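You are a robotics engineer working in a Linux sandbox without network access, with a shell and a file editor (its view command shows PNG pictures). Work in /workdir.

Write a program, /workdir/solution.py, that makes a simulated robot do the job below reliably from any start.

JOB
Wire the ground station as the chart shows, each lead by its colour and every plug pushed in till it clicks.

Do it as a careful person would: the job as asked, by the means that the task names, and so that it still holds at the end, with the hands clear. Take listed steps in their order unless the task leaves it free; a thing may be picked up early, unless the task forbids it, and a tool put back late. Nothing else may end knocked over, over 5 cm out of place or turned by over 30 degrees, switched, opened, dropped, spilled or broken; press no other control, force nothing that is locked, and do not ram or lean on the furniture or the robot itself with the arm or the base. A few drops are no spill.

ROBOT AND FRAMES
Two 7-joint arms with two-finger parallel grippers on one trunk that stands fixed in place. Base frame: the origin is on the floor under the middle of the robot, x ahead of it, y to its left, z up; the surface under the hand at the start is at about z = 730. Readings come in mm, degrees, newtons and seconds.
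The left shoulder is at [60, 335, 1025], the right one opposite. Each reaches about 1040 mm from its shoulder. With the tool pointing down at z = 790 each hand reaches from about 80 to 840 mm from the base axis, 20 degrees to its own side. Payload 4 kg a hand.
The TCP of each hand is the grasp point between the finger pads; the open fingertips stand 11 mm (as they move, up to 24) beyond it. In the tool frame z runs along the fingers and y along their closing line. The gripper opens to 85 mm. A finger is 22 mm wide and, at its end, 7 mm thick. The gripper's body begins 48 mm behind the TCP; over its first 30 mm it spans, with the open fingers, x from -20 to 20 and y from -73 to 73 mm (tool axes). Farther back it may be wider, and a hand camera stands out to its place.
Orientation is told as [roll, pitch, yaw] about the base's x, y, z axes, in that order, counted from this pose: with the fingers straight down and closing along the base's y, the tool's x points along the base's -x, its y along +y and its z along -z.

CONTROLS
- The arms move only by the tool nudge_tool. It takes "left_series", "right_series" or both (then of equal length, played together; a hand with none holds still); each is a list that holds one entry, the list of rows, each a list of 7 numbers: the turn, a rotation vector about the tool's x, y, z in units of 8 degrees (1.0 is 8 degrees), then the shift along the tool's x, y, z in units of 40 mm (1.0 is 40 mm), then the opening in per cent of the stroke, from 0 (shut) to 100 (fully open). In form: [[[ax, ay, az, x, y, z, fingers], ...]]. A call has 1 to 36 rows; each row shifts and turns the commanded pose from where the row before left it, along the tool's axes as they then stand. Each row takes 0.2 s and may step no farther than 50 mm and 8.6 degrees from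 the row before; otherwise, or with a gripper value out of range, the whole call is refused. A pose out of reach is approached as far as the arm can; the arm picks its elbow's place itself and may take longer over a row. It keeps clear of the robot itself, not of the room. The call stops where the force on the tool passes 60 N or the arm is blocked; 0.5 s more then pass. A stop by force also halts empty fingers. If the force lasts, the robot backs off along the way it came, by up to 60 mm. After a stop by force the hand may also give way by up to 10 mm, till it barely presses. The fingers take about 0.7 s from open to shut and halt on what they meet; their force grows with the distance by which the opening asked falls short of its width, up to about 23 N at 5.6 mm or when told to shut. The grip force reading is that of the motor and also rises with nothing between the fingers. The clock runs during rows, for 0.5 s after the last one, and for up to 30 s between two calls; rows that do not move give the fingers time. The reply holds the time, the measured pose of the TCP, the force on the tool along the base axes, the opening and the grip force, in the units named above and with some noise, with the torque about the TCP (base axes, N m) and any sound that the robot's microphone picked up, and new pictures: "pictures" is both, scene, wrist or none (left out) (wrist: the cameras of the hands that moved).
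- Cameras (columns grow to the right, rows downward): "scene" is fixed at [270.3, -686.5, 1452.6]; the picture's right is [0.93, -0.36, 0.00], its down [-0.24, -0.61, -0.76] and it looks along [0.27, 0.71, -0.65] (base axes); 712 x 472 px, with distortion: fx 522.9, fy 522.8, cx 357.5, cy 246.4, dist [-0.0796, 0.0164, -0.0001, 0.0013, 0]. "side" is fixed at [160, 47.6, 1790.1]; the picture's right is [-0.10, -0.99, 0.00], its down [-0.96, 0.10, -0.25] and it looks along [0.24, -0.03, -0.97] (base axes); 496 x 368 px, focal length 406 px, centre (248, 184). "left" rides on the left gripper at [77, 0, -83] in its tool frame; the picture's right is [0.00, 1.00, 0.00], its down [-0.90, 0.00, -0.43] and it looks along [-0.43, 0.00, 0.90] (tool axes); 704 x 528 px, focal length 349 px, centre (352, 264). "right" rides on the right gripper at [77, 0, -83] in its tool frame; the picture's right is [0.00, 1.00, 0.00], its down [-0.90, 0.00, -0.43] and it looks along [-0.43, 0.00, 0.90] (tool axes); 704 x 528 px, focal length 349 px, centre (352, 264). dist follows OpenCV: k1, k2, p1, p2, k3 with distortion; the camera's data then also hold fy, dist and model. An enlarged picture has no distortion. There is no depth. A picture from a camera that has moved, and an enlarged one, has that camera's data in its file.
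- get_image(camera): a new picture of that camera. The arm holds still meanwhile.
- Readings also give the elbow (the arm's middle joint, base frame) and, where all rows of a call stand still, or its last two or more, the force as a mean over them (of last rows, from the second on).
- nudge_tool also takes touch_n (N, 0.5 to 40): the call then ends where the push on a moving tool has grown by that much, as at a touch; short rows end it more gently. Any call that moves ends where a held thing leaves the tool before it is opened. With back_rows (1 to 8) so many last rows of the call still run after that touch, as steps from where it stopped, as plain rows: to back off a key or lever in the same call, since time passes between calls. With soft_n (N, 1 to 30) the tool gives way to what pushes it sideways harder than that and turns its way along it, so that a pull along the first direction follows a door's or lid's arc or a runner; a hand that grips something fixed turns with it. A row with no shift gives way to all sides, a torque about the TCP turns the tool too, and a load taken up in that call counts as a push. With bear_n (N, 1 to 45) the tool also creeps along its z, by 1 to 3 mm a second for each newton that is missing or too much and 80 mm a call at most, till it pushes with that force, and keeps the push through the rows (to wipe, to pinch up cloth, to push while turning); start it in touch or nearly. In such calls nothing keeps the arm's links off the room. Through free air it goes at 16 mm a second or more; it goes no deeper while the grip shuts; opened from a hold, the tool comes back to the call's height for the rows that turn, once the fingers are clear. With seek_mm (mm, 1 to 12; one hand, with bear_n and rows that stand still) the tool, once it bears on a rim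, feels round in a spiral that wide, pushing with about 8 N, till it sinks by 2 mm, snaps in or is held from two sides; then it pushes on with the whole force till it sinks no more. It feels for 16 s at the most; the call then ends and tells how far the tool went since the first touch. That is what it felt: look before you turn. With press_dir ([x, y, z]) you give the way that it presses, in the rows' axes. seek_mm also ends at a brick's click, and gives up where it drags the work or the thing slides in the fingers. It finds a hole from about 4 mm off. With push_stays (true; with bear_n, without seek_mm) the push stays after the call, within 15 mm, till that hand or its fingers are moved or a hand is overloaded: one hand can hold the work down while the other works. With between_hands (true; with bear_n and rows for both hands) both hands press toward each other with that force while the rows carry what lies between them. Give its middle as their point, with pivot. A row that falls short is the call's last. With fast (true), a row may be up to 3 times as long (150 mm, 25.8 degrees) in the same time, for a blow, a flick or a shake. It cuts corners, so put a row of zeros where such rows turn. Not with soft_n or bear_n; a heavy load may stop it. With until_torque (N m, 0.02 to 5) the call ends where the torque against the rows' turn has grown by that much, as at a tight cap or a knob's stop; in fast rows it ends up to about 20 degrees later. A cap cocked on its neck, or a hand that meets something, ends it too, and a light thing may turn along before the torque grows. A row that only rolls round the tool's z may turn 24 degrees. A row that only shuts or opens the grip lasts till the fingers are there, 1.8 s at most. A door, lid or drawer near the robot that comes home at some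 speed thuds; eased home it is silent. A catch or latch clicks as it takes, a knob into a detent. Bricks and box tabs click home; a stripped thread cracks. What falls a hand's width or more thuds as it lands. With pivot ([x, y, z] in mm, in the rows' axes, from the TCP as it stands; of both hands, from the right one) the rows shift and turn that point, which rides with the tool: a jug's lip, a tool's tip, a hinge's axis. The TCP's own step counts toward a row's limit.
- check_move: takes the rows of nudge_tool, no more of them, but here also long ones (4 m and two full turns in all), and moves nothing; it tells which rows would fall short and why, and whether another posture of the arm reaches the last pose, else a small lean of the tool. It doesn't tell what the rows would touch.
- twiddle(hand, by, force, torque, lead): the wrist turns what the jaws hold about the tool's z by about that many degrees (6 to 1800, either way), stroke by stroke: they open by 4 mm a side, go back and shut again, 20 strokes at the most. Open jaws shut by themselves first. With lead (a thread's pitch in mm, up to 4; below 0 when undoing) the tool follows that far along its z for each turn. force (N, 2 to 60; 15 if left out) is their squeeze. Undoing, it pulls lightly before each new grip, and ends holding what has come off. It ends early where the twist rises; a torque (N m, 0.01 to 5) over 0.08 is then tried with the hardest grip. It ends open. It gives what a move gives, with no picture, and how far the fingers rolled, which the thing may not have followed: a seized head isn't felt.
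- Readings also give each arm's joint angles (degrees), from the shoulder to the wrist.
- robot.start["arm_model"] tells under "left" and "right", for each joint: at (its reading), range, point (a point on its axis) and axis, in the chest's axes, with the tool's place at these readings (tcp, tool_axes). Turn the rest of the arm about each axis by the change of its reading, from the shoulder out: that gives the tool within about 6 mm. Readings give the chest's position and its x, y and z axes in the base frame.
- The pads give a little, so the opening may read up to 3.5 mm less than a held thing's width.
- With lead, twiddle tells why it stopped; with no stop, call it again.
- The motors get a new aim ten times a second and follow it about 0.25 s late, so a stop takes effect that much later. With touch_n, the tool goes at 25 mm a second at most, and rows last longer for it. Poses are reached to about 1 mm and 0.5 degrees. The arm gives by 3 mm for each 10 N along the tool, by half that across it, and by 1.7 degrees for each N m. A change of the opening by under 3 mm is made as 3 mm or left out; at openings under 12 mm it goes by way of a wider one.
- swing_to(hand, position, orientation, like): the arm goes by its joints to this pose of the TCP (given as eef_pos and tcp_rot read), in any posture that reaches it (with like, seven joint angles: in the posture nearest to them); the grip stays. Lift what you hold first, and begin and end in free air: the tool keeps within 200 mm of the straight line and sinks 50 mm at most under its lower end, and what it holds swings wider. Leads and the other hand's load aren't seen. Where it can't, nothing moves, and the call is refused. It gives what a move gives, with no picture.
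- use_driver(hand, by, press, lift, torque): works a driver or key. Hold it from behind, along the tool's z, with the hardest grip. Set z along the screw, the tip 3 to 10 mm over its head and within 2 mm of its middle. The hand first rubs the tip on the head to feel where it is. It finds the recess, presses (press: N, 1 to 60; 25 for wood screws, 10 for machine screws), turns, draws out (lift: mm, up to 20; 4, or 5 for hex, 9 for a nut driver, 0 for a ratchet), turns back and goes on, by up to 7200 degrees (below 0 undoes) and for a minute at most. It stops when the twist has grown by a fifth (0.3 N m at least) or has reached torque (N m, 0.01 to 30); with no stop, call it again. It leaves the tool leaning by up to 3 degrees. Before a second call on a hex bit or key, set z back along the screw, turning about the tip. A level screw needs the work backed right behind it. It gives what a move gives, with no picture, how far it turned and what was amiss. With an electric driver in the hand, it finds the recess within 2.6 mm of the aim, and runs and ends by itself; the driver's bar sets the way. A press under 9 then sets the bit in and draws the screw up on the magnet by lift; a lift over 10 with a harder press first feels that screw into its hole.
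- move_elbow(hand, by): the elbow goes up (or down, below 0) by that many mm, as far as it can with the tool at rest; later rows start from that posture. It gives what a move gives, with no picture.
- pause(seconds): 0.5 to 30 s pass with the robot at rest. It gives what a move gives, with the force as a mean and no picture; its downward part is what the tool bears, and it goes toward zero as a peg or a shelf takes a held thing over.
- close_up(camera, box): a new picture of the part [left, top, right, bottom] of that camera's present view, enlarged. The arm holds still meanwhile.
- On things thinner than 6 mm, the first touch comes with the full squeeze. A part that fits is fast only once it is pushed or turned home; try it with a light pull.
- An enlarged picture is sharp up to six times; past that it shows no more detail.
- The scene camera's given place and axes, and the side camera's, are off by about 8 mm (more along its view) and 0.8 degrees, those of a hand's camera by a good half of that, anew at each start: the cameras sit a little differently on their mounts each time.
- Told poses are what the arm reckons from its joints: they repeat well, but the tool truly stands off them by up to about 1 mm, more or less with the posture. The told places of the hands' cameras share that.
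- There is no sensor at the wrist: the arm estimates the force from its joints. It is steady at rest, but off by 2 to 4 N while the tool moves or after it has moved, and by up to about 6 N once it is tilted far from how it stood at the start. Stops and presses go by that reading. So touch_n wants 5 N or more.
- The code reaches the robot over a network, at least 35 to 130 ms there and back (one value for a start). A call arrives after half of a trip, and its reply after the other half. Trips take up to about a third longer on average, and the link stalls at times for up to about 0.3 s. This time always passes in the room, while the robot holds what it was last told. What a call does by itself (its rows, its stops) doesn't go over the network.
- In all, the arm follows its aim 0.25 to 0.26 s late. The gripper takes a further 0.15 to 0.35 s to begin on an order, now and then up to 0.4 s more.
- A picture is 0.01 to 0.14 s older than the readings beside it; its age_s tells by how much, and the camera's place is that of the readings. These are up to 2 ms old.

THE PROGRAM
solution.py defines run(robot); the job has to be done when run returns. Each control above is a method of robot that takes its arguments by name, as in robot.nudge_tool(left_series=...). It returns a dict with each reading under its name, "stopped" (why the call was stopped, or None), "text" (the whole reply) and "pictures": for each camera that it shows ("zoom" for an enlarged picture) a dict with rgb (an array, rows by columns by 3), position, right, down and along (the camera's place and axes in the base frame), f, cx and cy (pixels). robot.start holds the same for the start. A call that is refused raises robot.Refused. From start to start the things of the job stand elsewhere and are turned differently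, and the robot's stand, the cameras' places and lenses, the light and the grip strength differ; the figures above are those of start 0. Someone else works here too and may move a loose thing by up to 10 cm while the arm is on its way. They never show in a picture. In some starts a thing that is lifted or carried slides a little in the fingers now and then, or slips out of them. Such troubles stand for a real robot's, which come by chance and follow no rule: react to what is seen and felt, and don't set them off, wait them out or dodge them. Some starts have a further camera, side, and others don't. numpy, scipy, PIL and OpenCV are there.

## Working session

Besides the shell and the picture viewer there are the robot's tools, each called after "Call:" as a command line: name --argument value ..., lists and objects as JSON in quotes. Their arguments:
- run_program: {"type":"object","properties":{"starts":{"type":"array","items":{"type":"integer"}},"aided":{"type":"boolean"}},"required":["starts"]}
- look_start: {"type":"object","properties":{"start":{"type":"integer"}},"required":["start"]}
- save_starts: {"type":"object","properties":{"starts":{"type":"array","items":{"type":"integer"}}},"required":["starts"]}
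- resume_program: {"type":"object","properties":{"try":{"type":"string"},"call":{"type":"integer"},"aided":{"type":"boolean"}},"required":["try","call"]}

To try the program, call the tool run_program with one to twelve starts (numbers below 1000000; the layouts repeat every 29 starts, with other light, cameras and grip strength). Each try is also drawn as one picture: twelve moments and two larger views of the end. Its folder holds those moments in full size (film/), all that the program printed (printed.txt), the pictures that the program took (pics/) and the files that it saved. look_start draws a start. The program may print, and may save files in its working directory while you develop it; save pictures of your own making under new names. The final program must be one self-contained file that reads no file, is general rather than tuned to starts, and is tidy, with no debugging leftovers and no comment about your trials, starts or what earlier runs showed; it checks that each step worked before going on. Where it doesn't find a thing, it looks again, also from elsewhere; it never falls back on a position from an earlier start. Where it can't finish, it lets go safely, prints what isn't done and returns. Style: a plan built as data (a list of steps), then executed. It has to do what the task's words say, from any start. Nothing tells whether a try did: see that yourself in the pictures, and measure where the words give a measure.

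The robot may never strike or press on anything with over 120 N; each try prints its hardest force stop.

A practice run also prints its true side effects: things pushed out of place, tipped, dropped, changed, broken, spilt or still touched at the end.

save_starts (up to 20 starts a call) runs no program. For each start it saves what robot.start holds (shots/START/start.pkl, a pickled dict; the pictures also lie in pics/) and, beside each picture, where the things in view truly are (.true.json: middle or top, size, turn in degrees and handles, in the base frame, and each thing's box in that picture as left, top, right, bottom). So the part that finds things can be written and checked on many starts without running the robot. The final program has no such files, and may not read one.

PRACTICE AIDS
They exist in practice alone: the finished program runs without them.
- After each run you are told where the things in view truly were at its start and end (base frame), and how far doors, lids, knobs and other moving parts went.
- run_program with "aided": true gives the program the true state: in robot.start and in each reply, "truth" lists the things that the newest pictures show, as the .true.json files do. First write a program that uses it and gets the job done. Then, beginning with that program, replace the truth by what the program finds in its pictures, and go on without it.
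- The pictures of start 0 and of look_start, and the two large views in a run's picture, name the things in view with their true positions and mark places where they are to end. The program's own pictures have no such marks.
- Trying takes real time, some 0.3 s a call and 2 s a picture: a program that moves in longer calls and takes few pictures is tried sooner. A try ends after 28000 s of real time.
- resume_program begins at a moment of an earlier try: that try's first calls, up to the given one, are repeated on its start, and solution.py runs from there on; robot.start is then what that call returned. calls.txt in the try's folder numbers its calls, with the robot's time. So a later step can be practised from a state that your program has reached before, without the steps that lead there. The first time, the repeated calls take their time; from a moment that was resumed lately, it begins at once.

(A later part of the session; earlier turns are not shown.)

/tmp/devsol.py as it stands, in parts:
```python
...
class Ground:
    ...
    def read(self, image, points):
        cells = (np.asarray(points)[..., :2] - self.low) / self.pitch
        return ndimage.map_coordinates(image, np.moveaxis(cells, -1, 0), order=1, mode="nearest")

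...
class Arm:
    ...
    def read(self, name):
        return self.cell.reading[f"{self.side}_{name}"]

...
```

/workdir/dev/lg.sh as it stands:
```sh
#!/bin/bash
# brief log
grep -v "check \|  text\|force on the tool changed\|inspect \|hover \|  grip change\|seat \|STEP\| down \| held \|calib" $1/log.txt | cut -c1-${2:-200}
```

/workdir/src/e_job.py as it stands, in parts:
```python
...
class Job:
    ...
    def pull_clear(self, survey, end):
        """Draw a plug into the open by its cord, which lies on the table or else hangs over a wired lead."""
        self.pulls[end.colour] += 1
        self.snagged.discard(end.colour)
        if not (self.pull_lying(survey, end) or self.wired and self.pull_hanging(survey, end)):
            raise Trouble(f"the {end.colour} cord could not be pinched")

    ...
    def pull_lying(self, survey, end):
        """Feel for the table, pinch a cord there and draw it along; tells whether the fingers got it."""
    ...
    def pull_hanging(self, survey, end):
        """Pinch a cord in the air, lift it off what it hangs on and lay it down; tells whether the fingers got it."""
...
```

Call:
resume_program --try "037_start7043" --call 221

```text
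start 7043: the program ran to its end; ended at 479 s after 60 calls; force stops 0; side effects: none; picture: runs/045_start7043/film.png
truly, at the start (base frame, mm): yellow lead middle [435.0, 123.0, 733.0]; yellow plug middle [511.0, 170.0, 736.0], turned -91.0 degrees; yellow plug middle [517.0, 75.0, 736.0], turned -92.0 degrees; red lead middle [454.0, 128.0, 736.0]; red plug middle [554.0, 125.0, 736.0], turned -118.0 degrees; red plug middle [480.0, 45.0, 737.0], turned -125.0 degrees; blue lead middle [433.0, -21.0, 733.0]; blue plug middle [528.0, -19.0, 736.0], turned -123.0 degrees; blue plug middle [471.0, -108.0, 736.0], turned -123.0 degrees; white lead middle [382.0, 77.0, 730.0]; white plug middle [469.0, 407.0, 736.0], turned -82.0 degrees; white plug middle [553.0, -217.0, 736.0], turned -82.0 degrees
truly, at the end (base frame, mm): yellow lead middle [535.0, 235.0, 761.0]; yellow plug middle [613.0, 290.0, 770.0], turned -90.0 degrees; yellow plug middle [613.0, 180.0, 770.0], turned -90.0 degrees; red lead middle [535.0, 63.0, 763.0]; red plug middle [611.0, 120.0, 770.0], turned -90.0 degrees; red plug middle [610.0, 5.0, 770.0], turned -91.0 degrees; blue lead middle [536.0, -123.0, 761.0]; blue plug middle [611.0, -55.0, 770.0], turned -90.0 degrees; blue plug middle [611.0, -190.0, 770.0], turned -90.0 degrees; white lead middle [456.0, 52.0, 740.0]; white plug middle [610.0, 350.0, 771.0], turned -90.0 degrees; white plug middle [610.0, -260.0, 770.0], turned -90.0 degrees
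All leads are wired.
```

```bash
cd /workdir; dev/lg.sh runs/045_start7043 200 | grep -v joints
```

```text
[  9   379] ends [('r', 'r 12 V', -8, {})] -> receiver 12 V
[ 11   383] places [(13.5, 12.0, 2.5, 25.0, 0.0, 0.0), (15.0, 12.0, 0.0, 21.0, 0.0, 0.0)]
[ 12   383] move left lean 0.00 yaw 63.50 cost 17.48 open 32 [-55.  -95.3   0. ]
[ 17   404] lifted off 2.00 [0.5 0.5 0.5]
[ 25   423] ends [('r', 'r 12 V', -8, {})] -> receiver 12 V
[ 27   426] places [(0.0, 18.0, 0.0, 26.0, 0.0, 0.0), (1.8, 15.0, 0.0, 26.0, 0.0, 0.0)]
[ 28   426] move left lean -25.00 yaw 22.03 cost -1.25 open 26 None
[ 39   447] touch [ 9.2  0.5 -0.6] [-0.5  0.   0.7]
[ 40   449]   reply  snap
[ 40   449] press 20 [-0.2  0.2 -1.1] [-14.4   2.1   2.9]
[ 41   450] WIRED receiver 12 V True
[ 45   462] gap receiver 12 V -1.75 
[ 47   464] gap recorder SCREEN -0.75 
[ 49   466] gap recorder AV IN -1.25 
[ 51   467] gap receiver AV OUT -0.75 
[ 53   469] gap battery OUT A -1.50 
[ 55   473] gap battery OUT B -1.00 
[ 57   475] gap monitor 12 V -0.50 
[ 59   476] gap monitor VIDEO 0.00 
[ 60   479] PRINT All leads are wired.
[ 60   479] cpu 9.23
```

View /workdir/runs/045_start7043/film.png

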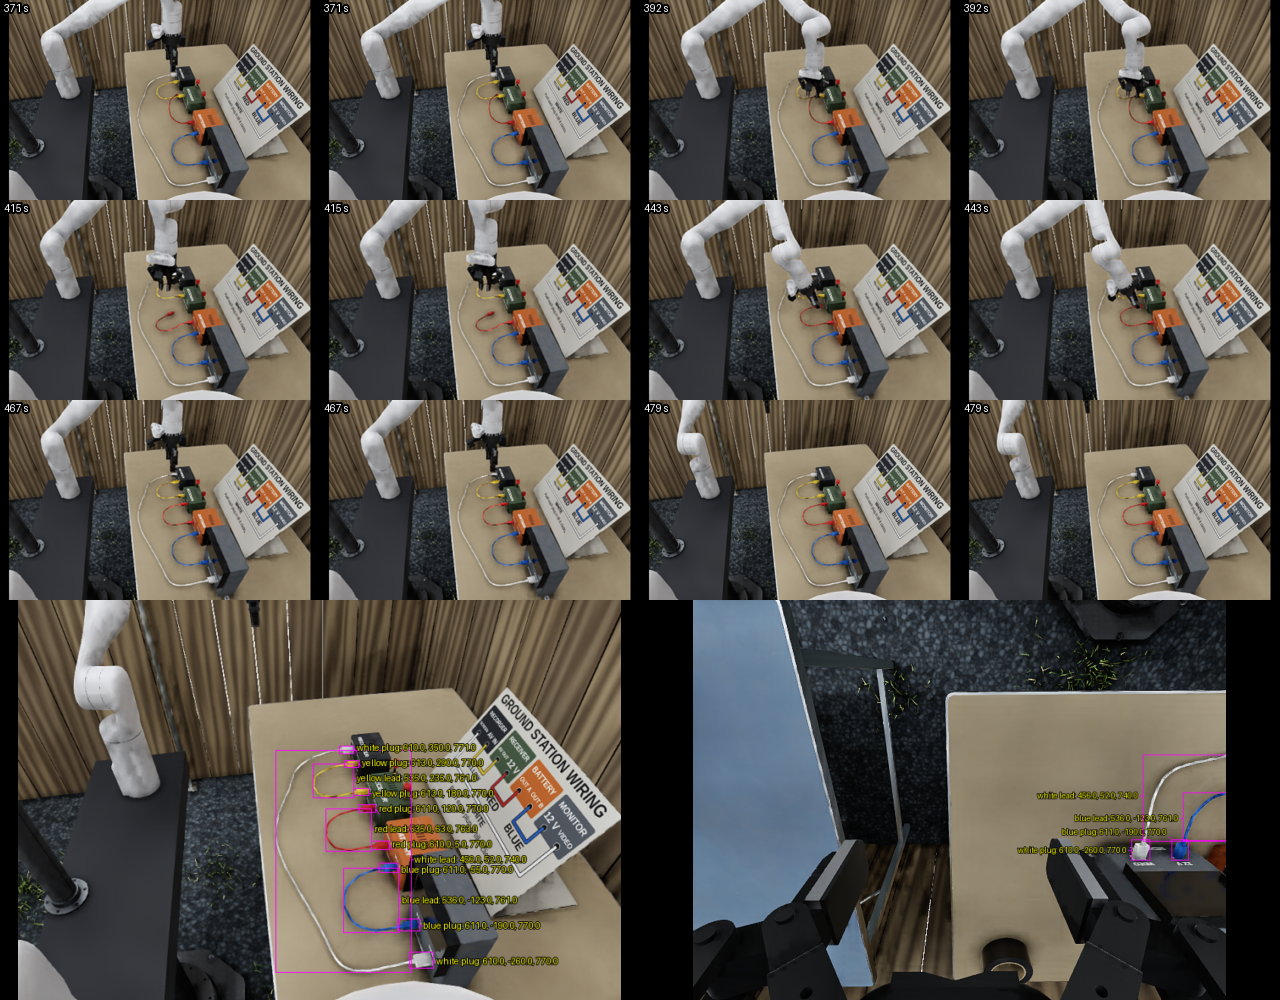

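```bash
cd /workdir; python3 - <<'EOF'
def sub(f,a,b):
    s=open(f).read(); assert s.count(a)==1,(f,a,s.count(a)); open(f,'w').write(s.replace(a,b))
sub('src/e_job.py','''        if not (self.pull_lying(survey, end) or self.wired and self.pull_hanging(survey, end)):''','''        may_hang = self.wired and not end.covers
        if not (self.pull_lying(survey, end) or may_hang and self.pull_hanging(survey, end)):''')
EOF
python3 dev/build.py; cp solution.py /tmp/devsol.py
```

```text
1744 lines
```

Call:
run_program --starts '[8029,8007,8004,8005,8018,8010,8023,8028,8030,8058,8036,8012]'

```text
start 8029: the program ran to its end; ended at 505 s after 281 calls; force stops 0; side effects: none; picture: runs/046_start8029/film.png
truly, at the start (base frame, mm): yellow lead middle [435.0, 123.0, 733.0]; yellow plug middle [511.0, 170.0, 736.0], turned -91.0 degrees; yellow plug middle [517.0, 75.0, 736.0], turned -92.0 degrees; red lead middle [454.0, 128.0, 736.0]; red plug middle [554.0, 125.0, 736.0], turned -118.0 degrees; red plug middle [480.0, 45.0, 737.0], turned -125.0 degrees; blue lead middle [433.0, -21.0, 733.0]; blue plug middle [528.0, -19.0, 736.0], turned -123.0 degrees; blue plug middle [471.0, -108.0, 736.0], turned -123.0 degrees; white lead middle [382.0, 77.0, 730.0]; white plug middle [469.0, 407.0, 736.0], turned -82.0 degrees; white plug middle [553.0, -217.0, 736.0], turned -82.0 degrees
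truly, at the end (base frame, mm): yellow lead middle [535.0, 235.0, 762.0]; yellow plug middle [613.0, 290.0, 770.0], turned -90.0 degrees; yellow plug middle [613.0, 180.0, 770.0], turned -90.0 degrees; red lead middle [536.0, 63.0, 762.0]; red plug middle [611.0, 120.0, 770.0], turned -90.0 degrees; red plug middle [611.0, 5.0, 770.0], turned -90.0 degrees; blue lead middle [536.0, -122.0, 762.0]; blue plug middle [611.0, -55.0, 770.0], turned -90.0 degrees; blue plug middle [611.0, -190.0, 770.0], turned -90.0 degrees; white lead middle [459.0, 54.0, 740.0]; white plug middle [610.0, 350.0, 771.0], turned -90.0 degrees; white plug middle [611.0, -260.0, 770.0], turned -90.0 degrees
All leads are wired.

start 8007: the program ran to its end; ended at 755 s after 423 calls; force stops 0; side effects: none; picture: runs/046_start8007/film.png
truly, at the start (base frame, mm): yellow lead middle [343.0, 146.0, 733.0]; yellow plug middle [435.0, 139.0, 736.0], turned -125.0 degrees; yellow plug middle [380.0, 61.0, 736.0], turned -125.0 degrees; red lead middle [320.0, -106.0, 733.0]; red plug middle [365.0, -28.0, 736.0], turned -62.0 degrees; red plug middle [410.0, -111.0, 736.0], turned -62.0 degrees; blue lead middle [241.0, -247.0, 734.0]; blue plug middle [309.0, -182.0, 737.0], turned -79.0 degrees; blue plug middle [327.0, -284.0, 736.0], turned -80.0 degrees; white lead middle [271.0, -55.0, 733.0]; white plug middle [414.0, 258.0, 736.0], turned -93.0 degrees; white plug middle [386.0, -371.0, 736.0], turned -92.0 degrees; wiring chart middle [780.0, 127.0, 863.0], turned -90.0 degrees
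truly, at the end (base frame, mm): yellow lead middle [385.0, 135.0, 763.0]; yellow plug middle [463.0, 190.0, 770.0], turned -90.0 degrees; yellow plug middle [463.0, 80.0, 770.0], turned -90.0 degrees; red lead middle [386.0, -37.0, 762.0]; red plug middle [461.0, 20.0, 770.0], turned -90.0 degrees; red plug middle [461.0, -95.0, 770.0], turned -90.0 degrees; blue lead middle [388.0, -221.0, 754.0]; blue plug middle [461.0, -155.0, 770.0], turned -90.0 degrees; blue plug middle [461.0, -290.0, 770.0], turned -90.0 degrees; white lead middle [356.0, -63.0, 742.0]; white plug middle [460.0, 250.0, 770.0], turned -90.0 degrees; white plug middle [460.0, -360.0, 771.0], turned -90.0 degrees
wire_next_plug: the white plug sits badly in the fingers
All leads are wired.

start 8004: the program ran to its end; ended at 541 s after 289 calls; force stops 0; side effects: none; picture: runs/046_start8004/film.png
truly, at the start (base frame, mm): yellow lead middle [346.0, 42.0, 733.0]; yellow plug middle [437.0, 58.0, 736.0], turned -111.0 degrees; yellow plug middle [403.0, -30.0, 736.0], turned -111.0 degrees; red lead middle [343.0, -30.0, 734.0]; red plug middle [421.0, 17.0, 736.0], turned -90.0 degrees; red plug middle [419.0, -78.0, 736.0], turned -91.0 degrees; blue lead middle [336.0, -245.0, 733.0]; blue plug middle [392.0, -169.0, 736.0], turned -70.0 degrees; blue plug middle [428.0, -268.0, 736.0], turned -70.0 degrees; white lead middle [323.0, 89.0, 733.0]; white plug middle [457.0, 404.0, 736.0], turned -90.0 degrees; white plug middle [454.0, -226.0, 736.0], turned -92.0 degrees; wiring chart middle [810.0, 23.0, 863.0], turned -88.0 degrees
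truly, at the end (base frame, mm): yellow lead middle [435.0, 135.0, 763.0]; yellow plug middle [513.0, 190.0, 770.0], turned -90.0 degrees; yellow plug middle [513.0, 80.0, 770.0], turned -90.0 degrees; red lead middle [436.0, -37.0, 762.0]; red plug middle [511.0, 20.0, 770.0], turned -90.0 degrees; red plug middle [511.0, -95.0, 770.0], turned -90.0 degrees; blue lead middle [436.0, -223.0, 761.0]; blue plug middle [511.0, -155.0, 770.0], turned -90.0 degrees; blue plug middle [511.0, -290.0, 770.0], turned -90.0 degrees; white lead middle [360.0, -44.0, 739.0]; white plug middle [510.0, 250.0, 770.0], turned -90.0 degrees; white plug middle [510.0, -360.0, 770.0], turned -90.0 degrees
All leads are wired.

start 8005: the program ran to its end; ended at 595 s after 302 calls; force stops 0; side effects: none; picture: runs/046_start8005/film.png
truly, at the start (base frame, mm): yellow lead middle [374.0, 80.0, 733.0]; yellow plug middle [426.0, 156.0, 736.0], turned -65.0 degrees; yellow plug middle [466.0, 70.0, 736.0], turned -65.0 degrees; red lead middle [374.0, -67.0, 733.0]; red plug middle [437.0, -2.0, 736.0], turned -75.0 degrees; red plug middle [461.0, -94.0, 736.0], turned -75.0 degrees; blue lead middle [282.0, -197.0, 733.0]; blue plug middle [334.0, -122.0, 736.0], turned -69.0 degrees; blue plug middle [372.0, -203.0, 736.0], turned -59.0 degrees; white lead middle [265.0, -72.0, 708.0]; white plug middle [377.0, 259.0, 736.0], turned -74.0 degrees; white plug middle [400.0, -369.0, 736.0], turned -85.0 degrees
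truly, at the end (base frame, mm): yellow lead middle [435.0, 135.0, 763.0]; yellow plug middle [513.0, 190.0, 770.0], turned -90.0 degrees; yellow plug middle [513.0, 80.0, 770.0], turned -90.0 degrees; red lead middle [436.0, -37.0, 763.0]; red plug middle [511.0, 20.0, 770.0], turned -90.0 degrees; red plug middle [511.0, -95.0, 770.0], turned -90.0 degrees; blue lead middle [437.0, -223.0, 755.0]; blue plug middle [511.0, -155.0, 770.0], turned -90.0 degrees; blue plug middle [511.0, -290.0, 770.0], turned -90.0 degrees; white lead middle [392.0, -43.0, 742.0]; white plug middle [510.0, 250.0, 770.0], turned -90.0 degrees; white plug middle [511.0, -360.0, 770.0], turned -90.0 degrees
All leads are wired.

start 8018: the program ran to its end; ended at 622 s after 323 calls; force stops 0; side effects: none; picture: runs/046_start8018/film.png
truly, at the start (base frame, mm): yellow lead middle [349.0, 156.0, 733.0]; yellow plug middle [442.0, 155.0, 736.0], turned -122.0 degrees; yellow plug middle [392.0, 74.0, 736.0], turned -122.0 degrees; red lead middle [341.0, -52.0, 733.0]; red plug middle [409.0, 8.0, 736.0], turned -80.0 degrees; red plug middle [425.0, -86.0, 736.0], turned -80.0 degrees; blue lead middle [303.0, -193.0, 733.0]; blue plug middle [387.0, -149.0, 736.0], turned -96.0 degrees; blue plug middle [376.0, -253.0, 736.0], turned -96.0 degrees; white lead middle [249.0, -28.0, 649.0]; white plug middle [339.0, 279.0, 740.0], turned -62.0 degrees; white plug middle [358.0, -323.0, 740.0], turned -111.0 degrees; wiring chart middle [793.0, -85.0, 863.0], turned -103.0 degrees
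truly, at the end (base frame, mm): yellow lead middle [435.0, 135.0, 762.0]; yellow plug middle [513.0, 190.0, 770.0], turned -90.0 degrees; yellow plug middle [513.0, 80.0, 770.0], turned -90.0 degrees; red lead middle [436.0, -37.0, 762.0]; red plug middle [511.0, 20.0, 770.0], turned -90.0 degrees; red plug middle [511.0, -95.0, 770.0], turned -90.0 degrees; blue lead middle [436.0, -223.0, 762.0]; blue plug middle [511.0, -155.0, 770.0], turned -89.0 degrees; blue plug middle [511.0, -290.0, 770.0], turned -89.0 degrees; white lead middle [356.0, -59.0, 739.0]; white plug middle [510.0, 250.0, 770.0], turned -90.0 degrees; white plug middle [510.0, -360.0, 769.0], turned -91.0 degrees
All leads are wired.

start 8010: the program ran to its end; ended at 522 s after 264 calls; force stops 0; side effects: none; picture: runs/046_start8010/film.png
truly, at the start (base frame, mm): yellow lead middle [446.0, 361.0, 733.0]; yellow plug middle [538.0, 366.0, 736.0], turned -118.0 degrees; yellow plug middle [494.0, 282.0, 736.0], turned -118.0 degrees; red lead middle [494.0, 79.0, 733.0]; red plug middle [528.0, 163.0, 736.0], turned -54.0 degrees; red plug middle [585.0, 87.0, 736.0], turned -53.0 degrees; blue lead middle [445.0, -107.0, 733.0]; blue plug middle [487.0, -23.0, 736.0], turned -59.0 degrees; blue plug middle [540.0, -113.0, 736.0], turned -61.0 degrees; white lead middle [356.0, 142.0, 656.0]; white plug middle [457.0, 440.0, 741.0], turned -67.0 degrees; white plug middle [463.0, -167.0, 740.0], turned -118.0 degrees
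truly, at the end (base frame, mm): yellow lead middle [535.0, 285.0, 763.0]; yellow plug middle [613.0, 340.0, 770.0], turned -90.0 degrees; yellow plug middle [613.0, 230.0, 770.0], turned -90.0 degrees; red lead middle [536.0, 113.0, 762.0]; red plug middle [611.0, 170.0, 770.0], turned -90.0 degrees; red plug middle [611.0, 55.0, 770.0], turned -90.0 degrees; blue lead middle [536.0, -72.0, 762.0]; blue plug middle [611.0, -5.0, 770.0], turned -90.0 degrees; blue plug middle [611.0, -140.0, 770.0], turned -90.0 degrees; white lead middle [455.0, 96.0, 739.0]; white plug middle [610.0, 400.0, 770.0], turned -90.0 degrees; white plug middle [611.0, -210.0, 770.0], turned -90.0 degrees
wire_next_plug: the white plug is rolled in the fingers
All leads are wired.

start 8023: the program ran to its end; ended at 633 s after 354 calls; force stops 0; side effects: none; picture: runs/046_start8023/film.png
truly, at the start (base frame, mm): yellow lead middle [408.0, 78.0, 733.0]; yellow plug middle [470.0, 147.0, 736.0], turned -73.0 degrees; yellow plug middle [498.0, 56.0, 737.0], turned -73.0 degrees; red lead middle [497.0, 74.0, 733.0]; red plug middle [579.0, 115.0, 736.0], turned -95.0 degrees; red plug middle [570.0, 20.0, 736.0], turned -95.0 degrees; blue lead middle [404.0, -171.0, 733.0]; blue plug middle [499.0, -162.0, 736.0], turned -118.0 degrees; blue plug middle [449.0, -254.0, 736.0], turned -118.0 degrees; white lead middle [512.0, 67.0, 734.0]; white plug middle [646.0, 382.0, 736.0], turned -96.0 degrees; white plug middle [576.0, -244.0, 736.0], turned -96.0 degrees
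truly, at the end (base frame, mm): yellow lead middle [535.0, 136.0, 763.0]; yellow plug middle [613.0, 190.0, 770.0], turned -90.0 degrees; yellow plug middle [613.0, 80.0, 770.0], turned -90.0 degrees; red lead middle [536.0, -38.0, 762.0]; red plug middle [611.0, 20.0, 770.0], turned -90.0 degrees; red plug middle [611.0, -95.0, 770.0], turned -90.0 degrees; blue lead middle [536.0, -225.0, 760.0]; blue plug middle [611.0, -155.0, 770.0], turned -90.0 degrees; blue plug middle [611.0, -290.0, 770.0], turned -90.0 degrees; white lead middle [518.0, -37.0, 746.0]; white plug middle [610.0, 250.0, 770.0], turned -91.0 degrees; white plug middle [610.0, -360.0, 770.0], turned -91.0 degrees
All leads are wired.

start 8028: the program ran to its end; ended at 554 s after 300 calls; force stops 0; side effects: none; picture: runs/046_start8028/film.png
truly, at the start (base frame, mm): yellow lead middle [476.0, 54.0, 733.0]; yellow plug middle [540.0, 121.0, 736.0], turned -74.0 degrees; yellow plug middle [565.0, 30.0, 736.0], turned -74.0 degrees; red lead middle [457.0, 29.0, 734.0]; red plug middle [538.0, 70.0, 736.0], turned -94.0 degrees; red plug middle [528.0, -24.0, 736.0], turned -93.0 degrees; blue lead middle [418.0, -133.0, 733.0]; blue plug middle [507.0, -101.0, 736.0], turned -104.0 degrees; blue plug middle [481.0, -203.0, 736.0], turned -104.0 degrees; white lead middle [364.0, -58.0, 696.0]; white plug middle [514.0, 255.0, 736.0], turned -72.0 degrees; white plug middle [484.0, -370.0, 736.0], turned -100.0 degrees
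truly, at the end (base frame, mm): yellow lead middle [535.0, 85.0, 762.0]; yellow plug middle [613.0, 140.0, 770.0], turned -90.0 degrees; yellow plug middle [613.0, 30.0, 770.0], turned -90.0 degrees; red lead middle [536.0, -87.0, 762.0]; red plug middle [611.0, -30.0, 770.0], turned -90.0 degrees; red plug middle [611.0, -145.0, 770.0], turned -90.0 degrees; blue lead middle [536.0, -272.0, 761.0]; blue plug middle [611.0, -205.0, 770.0], turned -90.0 degrees; blue plug middle [611.0, -340.0, 770.0], turned -90.0 degrees; white lead middle [467.0, -92.0, 740.0]; white plug middle [610.0, 200.0, 770.0], turned -90.0 degrees; white plug middle [611.0, -410.0, 770.0], turned -90.0 degrees
All leads are wired.

start 8030: the program ran to its end; ended at 599 s after 307 calls; force stops 0; side effects: none; picture: runs/046_start8030/film.png
truly, at the start (base frame, mm): yellow lead middle [293.0, 264.0, 733.0]; yellow plug middle [372.0, 311.0, 736.0], turned -90.0 degrees; yellow plug middle [372.0, 216.0, 736.0], turned -90.0 degrees; red lead middle [299.0, 19.0, 733.0]; red plug middle [352.0, 92.0, 736.0], turned -67.0 degrees; red plug middle [388.0, 4.0, 736.0], turned -67.0 degrees; blue lead middle [246.0, -117.0, 733.0]; blue plug middle [330.0, -74.0, 736.0], turned -96.0 degrees; blue plug middle [319.0, -179.0, 736.0], turned -96.0 degrees; white lead middle [301.0, 87.0, 737.0]; white plug middle [370.0, 429.0, 736.0], turned -137.0 degrees; white plug middle [366.0, -223.0, 736.0], turned -111.0 degrees; wiring chart middle [748.0, 86.0, 863.0], turned -105.0 degrees
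truly, at the end (base frame, mm): yellow lead middle [385.0, 235.0, 762.0]; yellow plug middle [463.0, 290.0, 770.0], turned -90.0 degrees; yellow plug middle [463.0, 180.0, 770.0], turned -90.0 degrees; red lead middle [386.0, 63.0, 760.0]; red plug middle [461.0, 120.0, 770.0], turned -90.0 degrees; red plug middle [461.0, 5.0, 769.0], turned -90.0 degrees; blue lead middle [386.0, -122.0, 760.0]; blue plug middle [461.0, -55.0, 770.0], turned -90.0 degrees; blue plug middle [461.0, -190.0, 770.0], turned -90.0 degrees; white lead middle [310.0, 31.0, 745.0]; white plug middle [460.0, 350.0, 769.0], turned 90.0 degrees; white plug middle [460.0, -260.0, 770.0], turned -90.0 degrees
wire_next_plug: the left hand did not get where it was sent
All leads are wired.

start 8058: the program ran to its end; ended at 506 s after 285 calls; force stops 0; side effects: none; picture: runs/046_start8058/film.png
truly, at the start (base frame, mm): yellow lead middle [435.0, 123.0, 733.0]; yellow plug middle [511.0, 170.0, 736.0], turned -91.0 degrees; yellow plug middle [517.0, 75.0, 736.0], turned -92.0 degrees; red lead middle [454.0, 128.0, 736.0]; red plug middle [554.0, 125.0, 736.0], turned -118.0 degrees; red plug middle [480.0, 45.0, 737.0], turned -125.0 degrees; blue lead middle [433.0, -21.0, 733.0]; blue plug middle [528.0, -19.0, 736.0], turned -123.0 degrees; blue plug middle [471.0, -108.0, 736.0], turned -123.0 degrees; white lead middle [382.0, 77.0, 730.0]; white plug middle [469.0, 407.0, 736.0], turned -82.0 degrees; white plug middle [553.0, -217.0, 736.0], turned -82.0 degrees
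truly, at the end (base frame, mm): yellow lead middle [535.0, 235.0, 763.0]; yellow plug middle [613.0, 290.0, 770.0], turned -90.0 degrees; yellow plug middle [613.0, 180.0, 770.0], turned -90.0 degrees; red lead middle [536.0, 63.0, 762.0]; red plug middle [611.0, 120.0, 770.0], turned -90.0 degrees; red plug middle [611.0, 5.0, 770.0], turned -90.0 degrees; blue lead middle [536.0, -122.0, 761.0]; blue plug middle [611.0, -55.0, 770.0], turned -90.0 degrees; blue plug middle [611.0, -190.0, 770.0], turned -90.0 degrees; white lead middle [457.0, 54.0, 740.0]; white plug middle [610.0, 350.0, 771.0], turned -90.0 degrees; white plug middle [610.0, -260.0, 770.0], turned -90.0 degrees
All leads are wired.

start 8036: the program ran to its end; ended at 587 s after 350 calls; force stops 0; side effects: none; picture: runs/046_start8036/film.png
truly, at the start (base frame, mm): yellow lead middle [343.0, 146.0, 733.0]; yellow plug middle [435.0, 139.0, 736.0], turned -125.0 degrees; yellow plug middle [380.0, 61.0, 736.0], turned -125.0 degrees; red lead middle [320.0, -106.0, 733.0]; red plug middle [365.0, -28.0, 736.0], turned -62.0 degrees; red plug middle [410.0, -111.0, 736.0], turned -62.0 degrees; blue lead middle [241.0, -247.0, 734.0]; blue plug middle [309.0, -182.0, 737.0], turned -79.0 degrees; blue plug middle [327.0, -284.0, 736.0], turned -80.0 degrees; white lead middle [271.0, -55.0, 733.0]; white plug middle [414.0, 258.0, 736.0], turned -93.0 degrees; white plug middle [386.0, -371.0, 736.0], turned -92.0 degrees; wiring chart middle [780.0, 127.0, 863.0], turned -90.0 degrees
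truly, at the end (base frame, mm): yellow lead middle [385.0, 135.0, 763.0]; yellow plug middle [463.0, 190.0, 770.0], turned -90.0 degrees; yellow plug middle [463.0, 80.0, 770.0], turned -90.0 degrees; red lead middle [386.0, -38.0, 763.0]; red plug middle [461.0, 20.0, 770.0], turned -90.0 degrees; red plug middle [461.0, -95.0, 770.0], turned -90.0 degrees; blue lead middle [388.0, -221.0, 754.0]; blue plug middle [461.0, -155.0, 770.0], turned -90.0 degrees; blue plug middle [461.0, -290.0, 770.0], turned -90.0 degrees; white lead middle [347.0, -62.0, 742.0]; white plug middle [460.0, 250.0, 770.0], turned -90.0 degrees; white plug middle [461.0, -360.0, 770.0], turned -90.0 degrees
All leads are wired.

start 8012: the program ran to its end; ended at 483 s after 269 calls; force stops 0; side effects: none; picture: runs/046_start8012/film.png
truly, at the start (base frame, mm): yellow lead middle [393.0, 247.0, 733.0]; yellow plug middle [478.0, 282.0, 736.0], turned -99.0 degrees; yellow plug middle [464.0, 188.0, 736.0], turned -99.0 degrees; red lead middle [411.0, 48.0, 733.0]; red plug middle [486.0, 108.0, 736.0], turned -79.0 degrees; red plug middle [488.0, 1.0, 737.0], turned -87.0 degrees; blue lead middle [423.0, -39.0, 734.0]; blue plug middle [516.0, -35.0, 736.0], turned -121.0 degrees; blue plug middle [464.0, -124.0, 736.0], turned -122.0 degrees; white lead middle [309.0, 40.0, 690.0]; white plug middle [408.0, 360.0, 737.0], turned -76.0 degrees; white plug middle [471.0, -262.0, 736.0], turned -104.0 degrees; wiring chart middle [794.0, 214.0, 863.0], turned -92.0 degrees
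truly, at the end (base frame, mm): yellow lead middle [485.0, 235.0, 763.0]; yellow plug middle [563.0, 290.0, 770.0], turned -90.0 degrees; yellow plug middle [563.0, 180.0, 770.0], turned -90.0 degrees; red lead middle [487.0, 66.0, 756.0]; red plug middle [561.0, 120.0, 770.0], turned -89.0 degrees; red plug middle [561.0, 5.0, 770.0], turned -90.0 degrees; blue lead middle [486.0, -122.0, 760.0]; blue plug middle [561.0, -55.0, 769.0], turned -90.0 degrees; blue plug middle [561.0, -189.0, 770.0], turned -91.0 degrees; white lead middle [407.0, 40.0, 740.0]; white plug middle [560.0, 350.0, 771.0], turned -90.0 degrees; white plug middle [560.0, -260.0, 770.0], turned -90.0 degrees
wire_next_plug: the fingers met something above the blue plug
All leads are wired.
```

```bash
cd /workdir; grep -c clinging runs/046_*/log.txt; grep -h "clinging\|pop\|lifted off\|Traceback\|thud" runs/046_*/log.txt | cut -c1-160; echo; dev/lg.sh runs/046_start8030 170 | grep -v joints | grep -B12 -A8 "did not get"; echo ----; dev/lg.sh runs/046_start8007 170 | grep -v "joints\|gap \|touch\|snap" 
```

```text
runs/046_start8004/log.txt:0
runs/046_start8005/log.txt:0
runs/046_start8007/log.txt:0
runs/046_start8010/log.txt:0
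runs/046_start8012/log.txt:0
runs/046_start8018/log.txt:0
runs/046_start8023/log.txt:0
runs/046_start8028/log.txt:0
runs/046_start8029/log.txt:0
runs/046_start8030/log.txt:0
runs/046_start8036/log.txt:0
runs/046_start8058/log.txt:0

[227   454] press 24 [ 3.9 -0.8 -2. ] [-27.1  -7.    2.5]
[228   456] press 28 [ 3.1 -1.  -1.9] [-29.7  -6.4   3.1]
[230   459] WIRED receiver AV OUT False
[234   474] gap receiver AV OUT 4.25 
[235   474] move left lean -25.00 yaw 0.00 cost -1.25 open 26 None
[241   484] regrip 13.20
[242   487]   reply  snap
[242   487] push [ 6.5 -1.  -0.1] [-21.7   1.7   3.5] 12.80
[247   501] gap receiver AV OUT -1.25 
[253   508] ends [('y', ' AV IN', 52, {})] -> recorder AV IN
[255   512] places [(8.8, 18.0, -2.5, 25.0, 0.0, 0.0), (9.5, 21.0, -2.5, 25.0, 0.0, 0.0)]
[256   512] move left lean -16.00 yaw 41.88 cost 11.17 open 25 None
[266   535] PRINT wire_next_plug: the left hand did not get where it was sent
[272   542] ends [('y', ' AV IN', -8, {})] -> recorder AV IN
[274   545] places [(0.0, 18.0, 0.0, 26.0, 0.0, 0.0), (1.8, 15.0, 0.0, 26.0, 0.0, 0.0)]
[275   545] move left lean -16.00 yaw 6.56 cost 1.31 open 26 None
[285   564] touch [12.9 -0.  -0.8] [ 0.6 -1.1 -1. ]
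[286   566] press 20 [ 4.6  0.2 -2. ] [-16.6  -0.9   3.1]
[287   568]   reply  snap
[287   568] press 24 [-0.2 -0.1 -1.5] [-23.3  -0.2   0.7]
[288   569] WIRED recorder AV IN True
----
[ 18    19] frame [475.7 250.9 730.9] -0.02
[ 20    28] unwind right [152.6, -35.4, 94.9, 72.0, 36.6, 102.0, 132.0]
[ 21    36] swung right [-16.8, 26.5, -58.9, 69.0, 22.8, 96.0, 143.5] [0.2 0.1 0. ]
[ 27    42] ends [('y', ' AV IN', -1, {}), ('y', 'AV OUT', 0, {}), ('r', 'r 12 V', -1, {}), ('r', ' OUT A', 0, {}), ('b', ' OUT B', 19, {'w': 214}), ('b', 'r 12 V', 20, {
[ 29    48] places [(0.0, 18.0, 0.0, 26.0, 0.0, 0.0), (1.8, 15.0, 0.0, 26.0, 0.0, 0.0)]
[ 30    48] move left lean -25.00 yaw -35.99 cost 0.01 open 26 None
[ 42    71] press 20 [ 5.6  0.4 -1.8] [-18.    2.8   1.6]
[ 43    72] press 24 [ 4.5  0.3 -2. ] [-26.5   3.1   4.4]
[ 44    74] press 28 [ 4.2  0.3 -2.1] [-30.4   2.8   3.4]
[ 46    77] WIRED recorder AV IN False
[ 51    89] move left lean -25.00 yaw 0.00 cost -1.25 open 26 None
[ 57    99] regrip 13.20
[ 58   102] push [ 6.3 -0.6  1.4] [-25.4   3.4   2. ] 12.80
[ 69   121] ends [('y', 'AV OUT', -8, {}), ('r', 'r 12 V', -1, {}), ('r', ' OUT A', 0, {}), ('b', ' OUT B', 20, {'w': 214}), ('b', 'r 12 V', 20, {'w': 107}), ('w', 'SCREE
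[ 71   128] places [(0.0, 18.0, 0.0, 26.0, 0.0, 0.0), (1.8, 15.0, 0.0, 26.0, 0.0, 0.0)]
[ 72   128] move left lean -25.00 yaw -40.03 cost 0.97 open 26 None
[ 84   152] press 20 [ 4.  -0.3 -1.7] [-17.1   2.3   1.8]
[ 85   153] press 24 [-0.3 -0.1 -1.6] [-22.9   1.3   0.3]
[ 86   155] WIRED receiver AV OUT True
[ 96   173] ends [('r', 'r 12 V', -1, {}), ('r', ' OUT A', 0, {}), ('b', ' OUT B', 19, {'w': 214}), ('b', 'r 12 V', 20, {'w': 107}), ('w', 'SCREEN', 5, {}), ('w', ' VIDEO
[ 98   180] places [(0.0, 18.0, 0.0, 26.0, 0.0, 0.0), (1.8, 15.0, 0.0, 26.0, 0.0, 0.0)]
[ 99   180] move right lean -25.00 yaw 28.41 cost -0.16 open 26 None
[111   206] press 20 [-0.   0.2 -1.3] [-17.6  -4.4   2.2]
[112   207] WIRED receiver 12 V True
[122   227] ends [('r', ' OUT A', -8, {}), ('b', ' OUT B', 20, {'w': 211}), ('b', 'r 12 V', 20, {'w': 106}), ('w', 'SCREEN', 5, {}), ('w', ' VIDEO', 25, {'b': 323})] -> b
[124   233] places [(0.0, 18.0, 0.0, 26.0, 0.0, 0.0), (1.8, 15.0, 0.0, 26.0, 0.0, 0.0)]
[125   233] move right lean -25.00 yaw -24.67 cost -1.25 open 26 None
[135   254] press 20 [ 0.2  0.3 -1.2] [-18.6  -3.4   5.1]
[136   256] WIRED battery OUT A True
[146   272] ends [('b', ' OUT B', 20, {'w': 214}), ('b', 'r 12 V', 20, {'w': 107}), ('w', 'SCREEN', 5, {}), ('w', ' VIDEO', 25, {'b': 323})] -> recorder SCREEN
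[148   277] places [(0.0, 18.0, 0.0, 34.0, 0.0, 0.0), (1.8, 15.0, 0.0, 34.0, 0.0, 0.0)]
[149   277] move left lean -16.00 yaw -2.58 cost 2.19 open 34 None
[161   299] press 20 [ 3.6 -0.2 -2. ] [-19.5   1.7   4.2]
[162   300] press 24 [-0.4 -0.3 -1.3] [-26.7   1.9   4. ]
[163   302] WIRED recorder SCREEN True
[173   320] ends [('b', ' OUT B', 19, {'w': 211}), ('b', 'r 12 V', 20, {'w': 106}), ('w', ' VIDEO', 17, {'b': 324})] -> monitor VIDEO
[175   326] places [(0.0, 18.0, 0.0, 34.0, 0.0, 0.0), (1.8, 15.0, 0.0, 34.0, 0.0, 0.0)]
[181   333] unwind left [-22.2, 36.5, -82.1, 68.8, 37.2, 102.4, 131.2]
[182   335] swung left [-17.4, 27.1, -60.6, 68.8, 23.7, 96.5, 142.8] [ 0.  -0.1  0.4]
[210   335] move left lean -35.00 yaw -30.00 cost 22.90 open 34 None
[217   335] move left lean -35.00 yaw -30.00 cost 22.71 open 34 None
[218   335] move left lean -35.00 yaw -30.00 cost 23.09 open 34 None
[220   356] move right lean 0.00 yaw -1.38 cost 5.98 open 34 ([ -80. -625.    6.] -30.00)
[234   388] ends [('b', ' OUT B', 19, {'w': 214}), ('b', 'r 12 V', 20, {'w': 104}), ('w', ' VIDEO', 17, {'b': 322})] -> monitor VIDEO
[236   394] places [(0.0, 18.0, 0.0, 34.0, 0.0, 0.0), (1.8, 15.0, 0.0, 34.0, 0.0, 0.0)]
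[242   402] unwind left [-22.4, 33.9, -77.6, 69.1, 33.6, 100.5, 134.0]
[243   404] swung left [-17.2, 26.8, -59.4, 68.8, 22.8, 96.3, 143.2] [-0.   0.5  0.2]
[250   404] move left lean -35.00 yaw -2.18 cost 22.82 open 34 None
[251   404] move left lean -35.00 yaw -6.68 cost 22.99 open 34 None
[256   404] move left lean -35.00 yaw 2.32 cost 22.65 open 34 None
[258   412] move right lean -10.00 yaw -6.49 cost 2.29 open 34 ([ -62. -610.    6.] -2.18)
[272   443] ends [('b', ' OUT B', 19, {'w': 228}), ('b', 'r 12 V', 20, {'w': 88}), ('w', ' VIDEO', 17, {'b': 325})] -> monitor VIDEO
[274   449] places [(0.0, 18.0, 0.0, 34.0, 0.0, 0.0), (1.8, 15.0, 0.0, 34.0, 0.0, 0.0)]
[279   453] move left lean -35.00 yaw -0.42 cost 34.16 open 34 None
[289   485] PRINT wire_next_plug: the white plug sits badly in the fingers
[295   492] ends [('b', ' OUT B', 19, {'w': 231}), ('b', 'r 12 V', 20, {'w': 87}), ('w', ' VIDEO', 17, {'b': 321})] -> battery OUT B
[297   498] places [(0.0, 18.0, 0.0, 26.0, 0.0, 0.0), (1.8, 15.0, 0.0, 26.0, 0.0, 0.0)]
[299   503] move left lean -25.00 yaw 10.58 cost 4.22 open 26 None
[310   532] press 20 [ 0.6  0.6 -0.6] [-14.3   3.7   2.3]
[311   534] WIRED battery OUT B True
[321   553] ends [('b', 'r 12 V', 12, {'w': 95}), ('w', ' VIDEO', 17, {'b': 304})] -> monitor 12 V
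[323   559] places [(0.0, 18.0, 0.0, 26.0, 0.0, 0.0), (1.8, 15.0, 0.0, 26.0, 0.0, 0.0)]
[325   564] move left lean -30.00 yaw -55.19 cost 14.74 open 26 None
[337   592] press 20 [ 2.1  0.6 -0.6] [-12.6   3.4   0.7]
[339   594] WIRED monitor 12 V True
[349   614] ends [('w', ' VIDEO', -3, {'b': 365})] -> monitor VIDEO
[351   619] places [(0.0, 18.0, 0.0, 34.0, 0.0, 0.0), (1.8, 15.0, 0.0, 34.0, 0.0, 0.0)]
[354   633] unwind left [-22.7, 40.7, -90.1, 68.5, 42.8, 106.1, 126.8]
[355   635] swung left [-17.0, 26.9, -59.6, 68.8, 23.1, 96.4, 143.2] [ 0.2  0.4 -0.2]
[364   635] move left lean -35.00 yaw -30.00 cost 22.90 open 34 None
[367   635] move left lean -35.00 yaw 0.00 cost 22.45 open 34 None
[368   635] move left lean -35.00 yaw -30.00 cost 22.71 open 34 None
[370   646] move right lean -10.00 yaw 7.13 cost 9.20 open 34 ([ -62. -625.    6.] -30.00)
[384   678] ends [('w', ' VIDEO', -3, {'b': 358})] -> monitor VIDEO
[386   683] places [(0.0, 18.0, 0.0, 34.0, 0.0, 0.0), (1.8, 15.0, 0.0, 34.0, 0.0, 0.0)]
[388   688] move left lean -35.00 yaw -6.10 cost 21.39 open 34 None
[400   713] press 20 [ 4.1  0.9 -1.4] [-20.5   6.2   3. ]
[401   715] press 24 [-0.7  0.9 -0.7] [-25.5   8.5   2.6]
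[404   719] WIRED monitor VIDEO True
[423   755] PRINT All leads are wired.
[423   755] cpu 87.15
```

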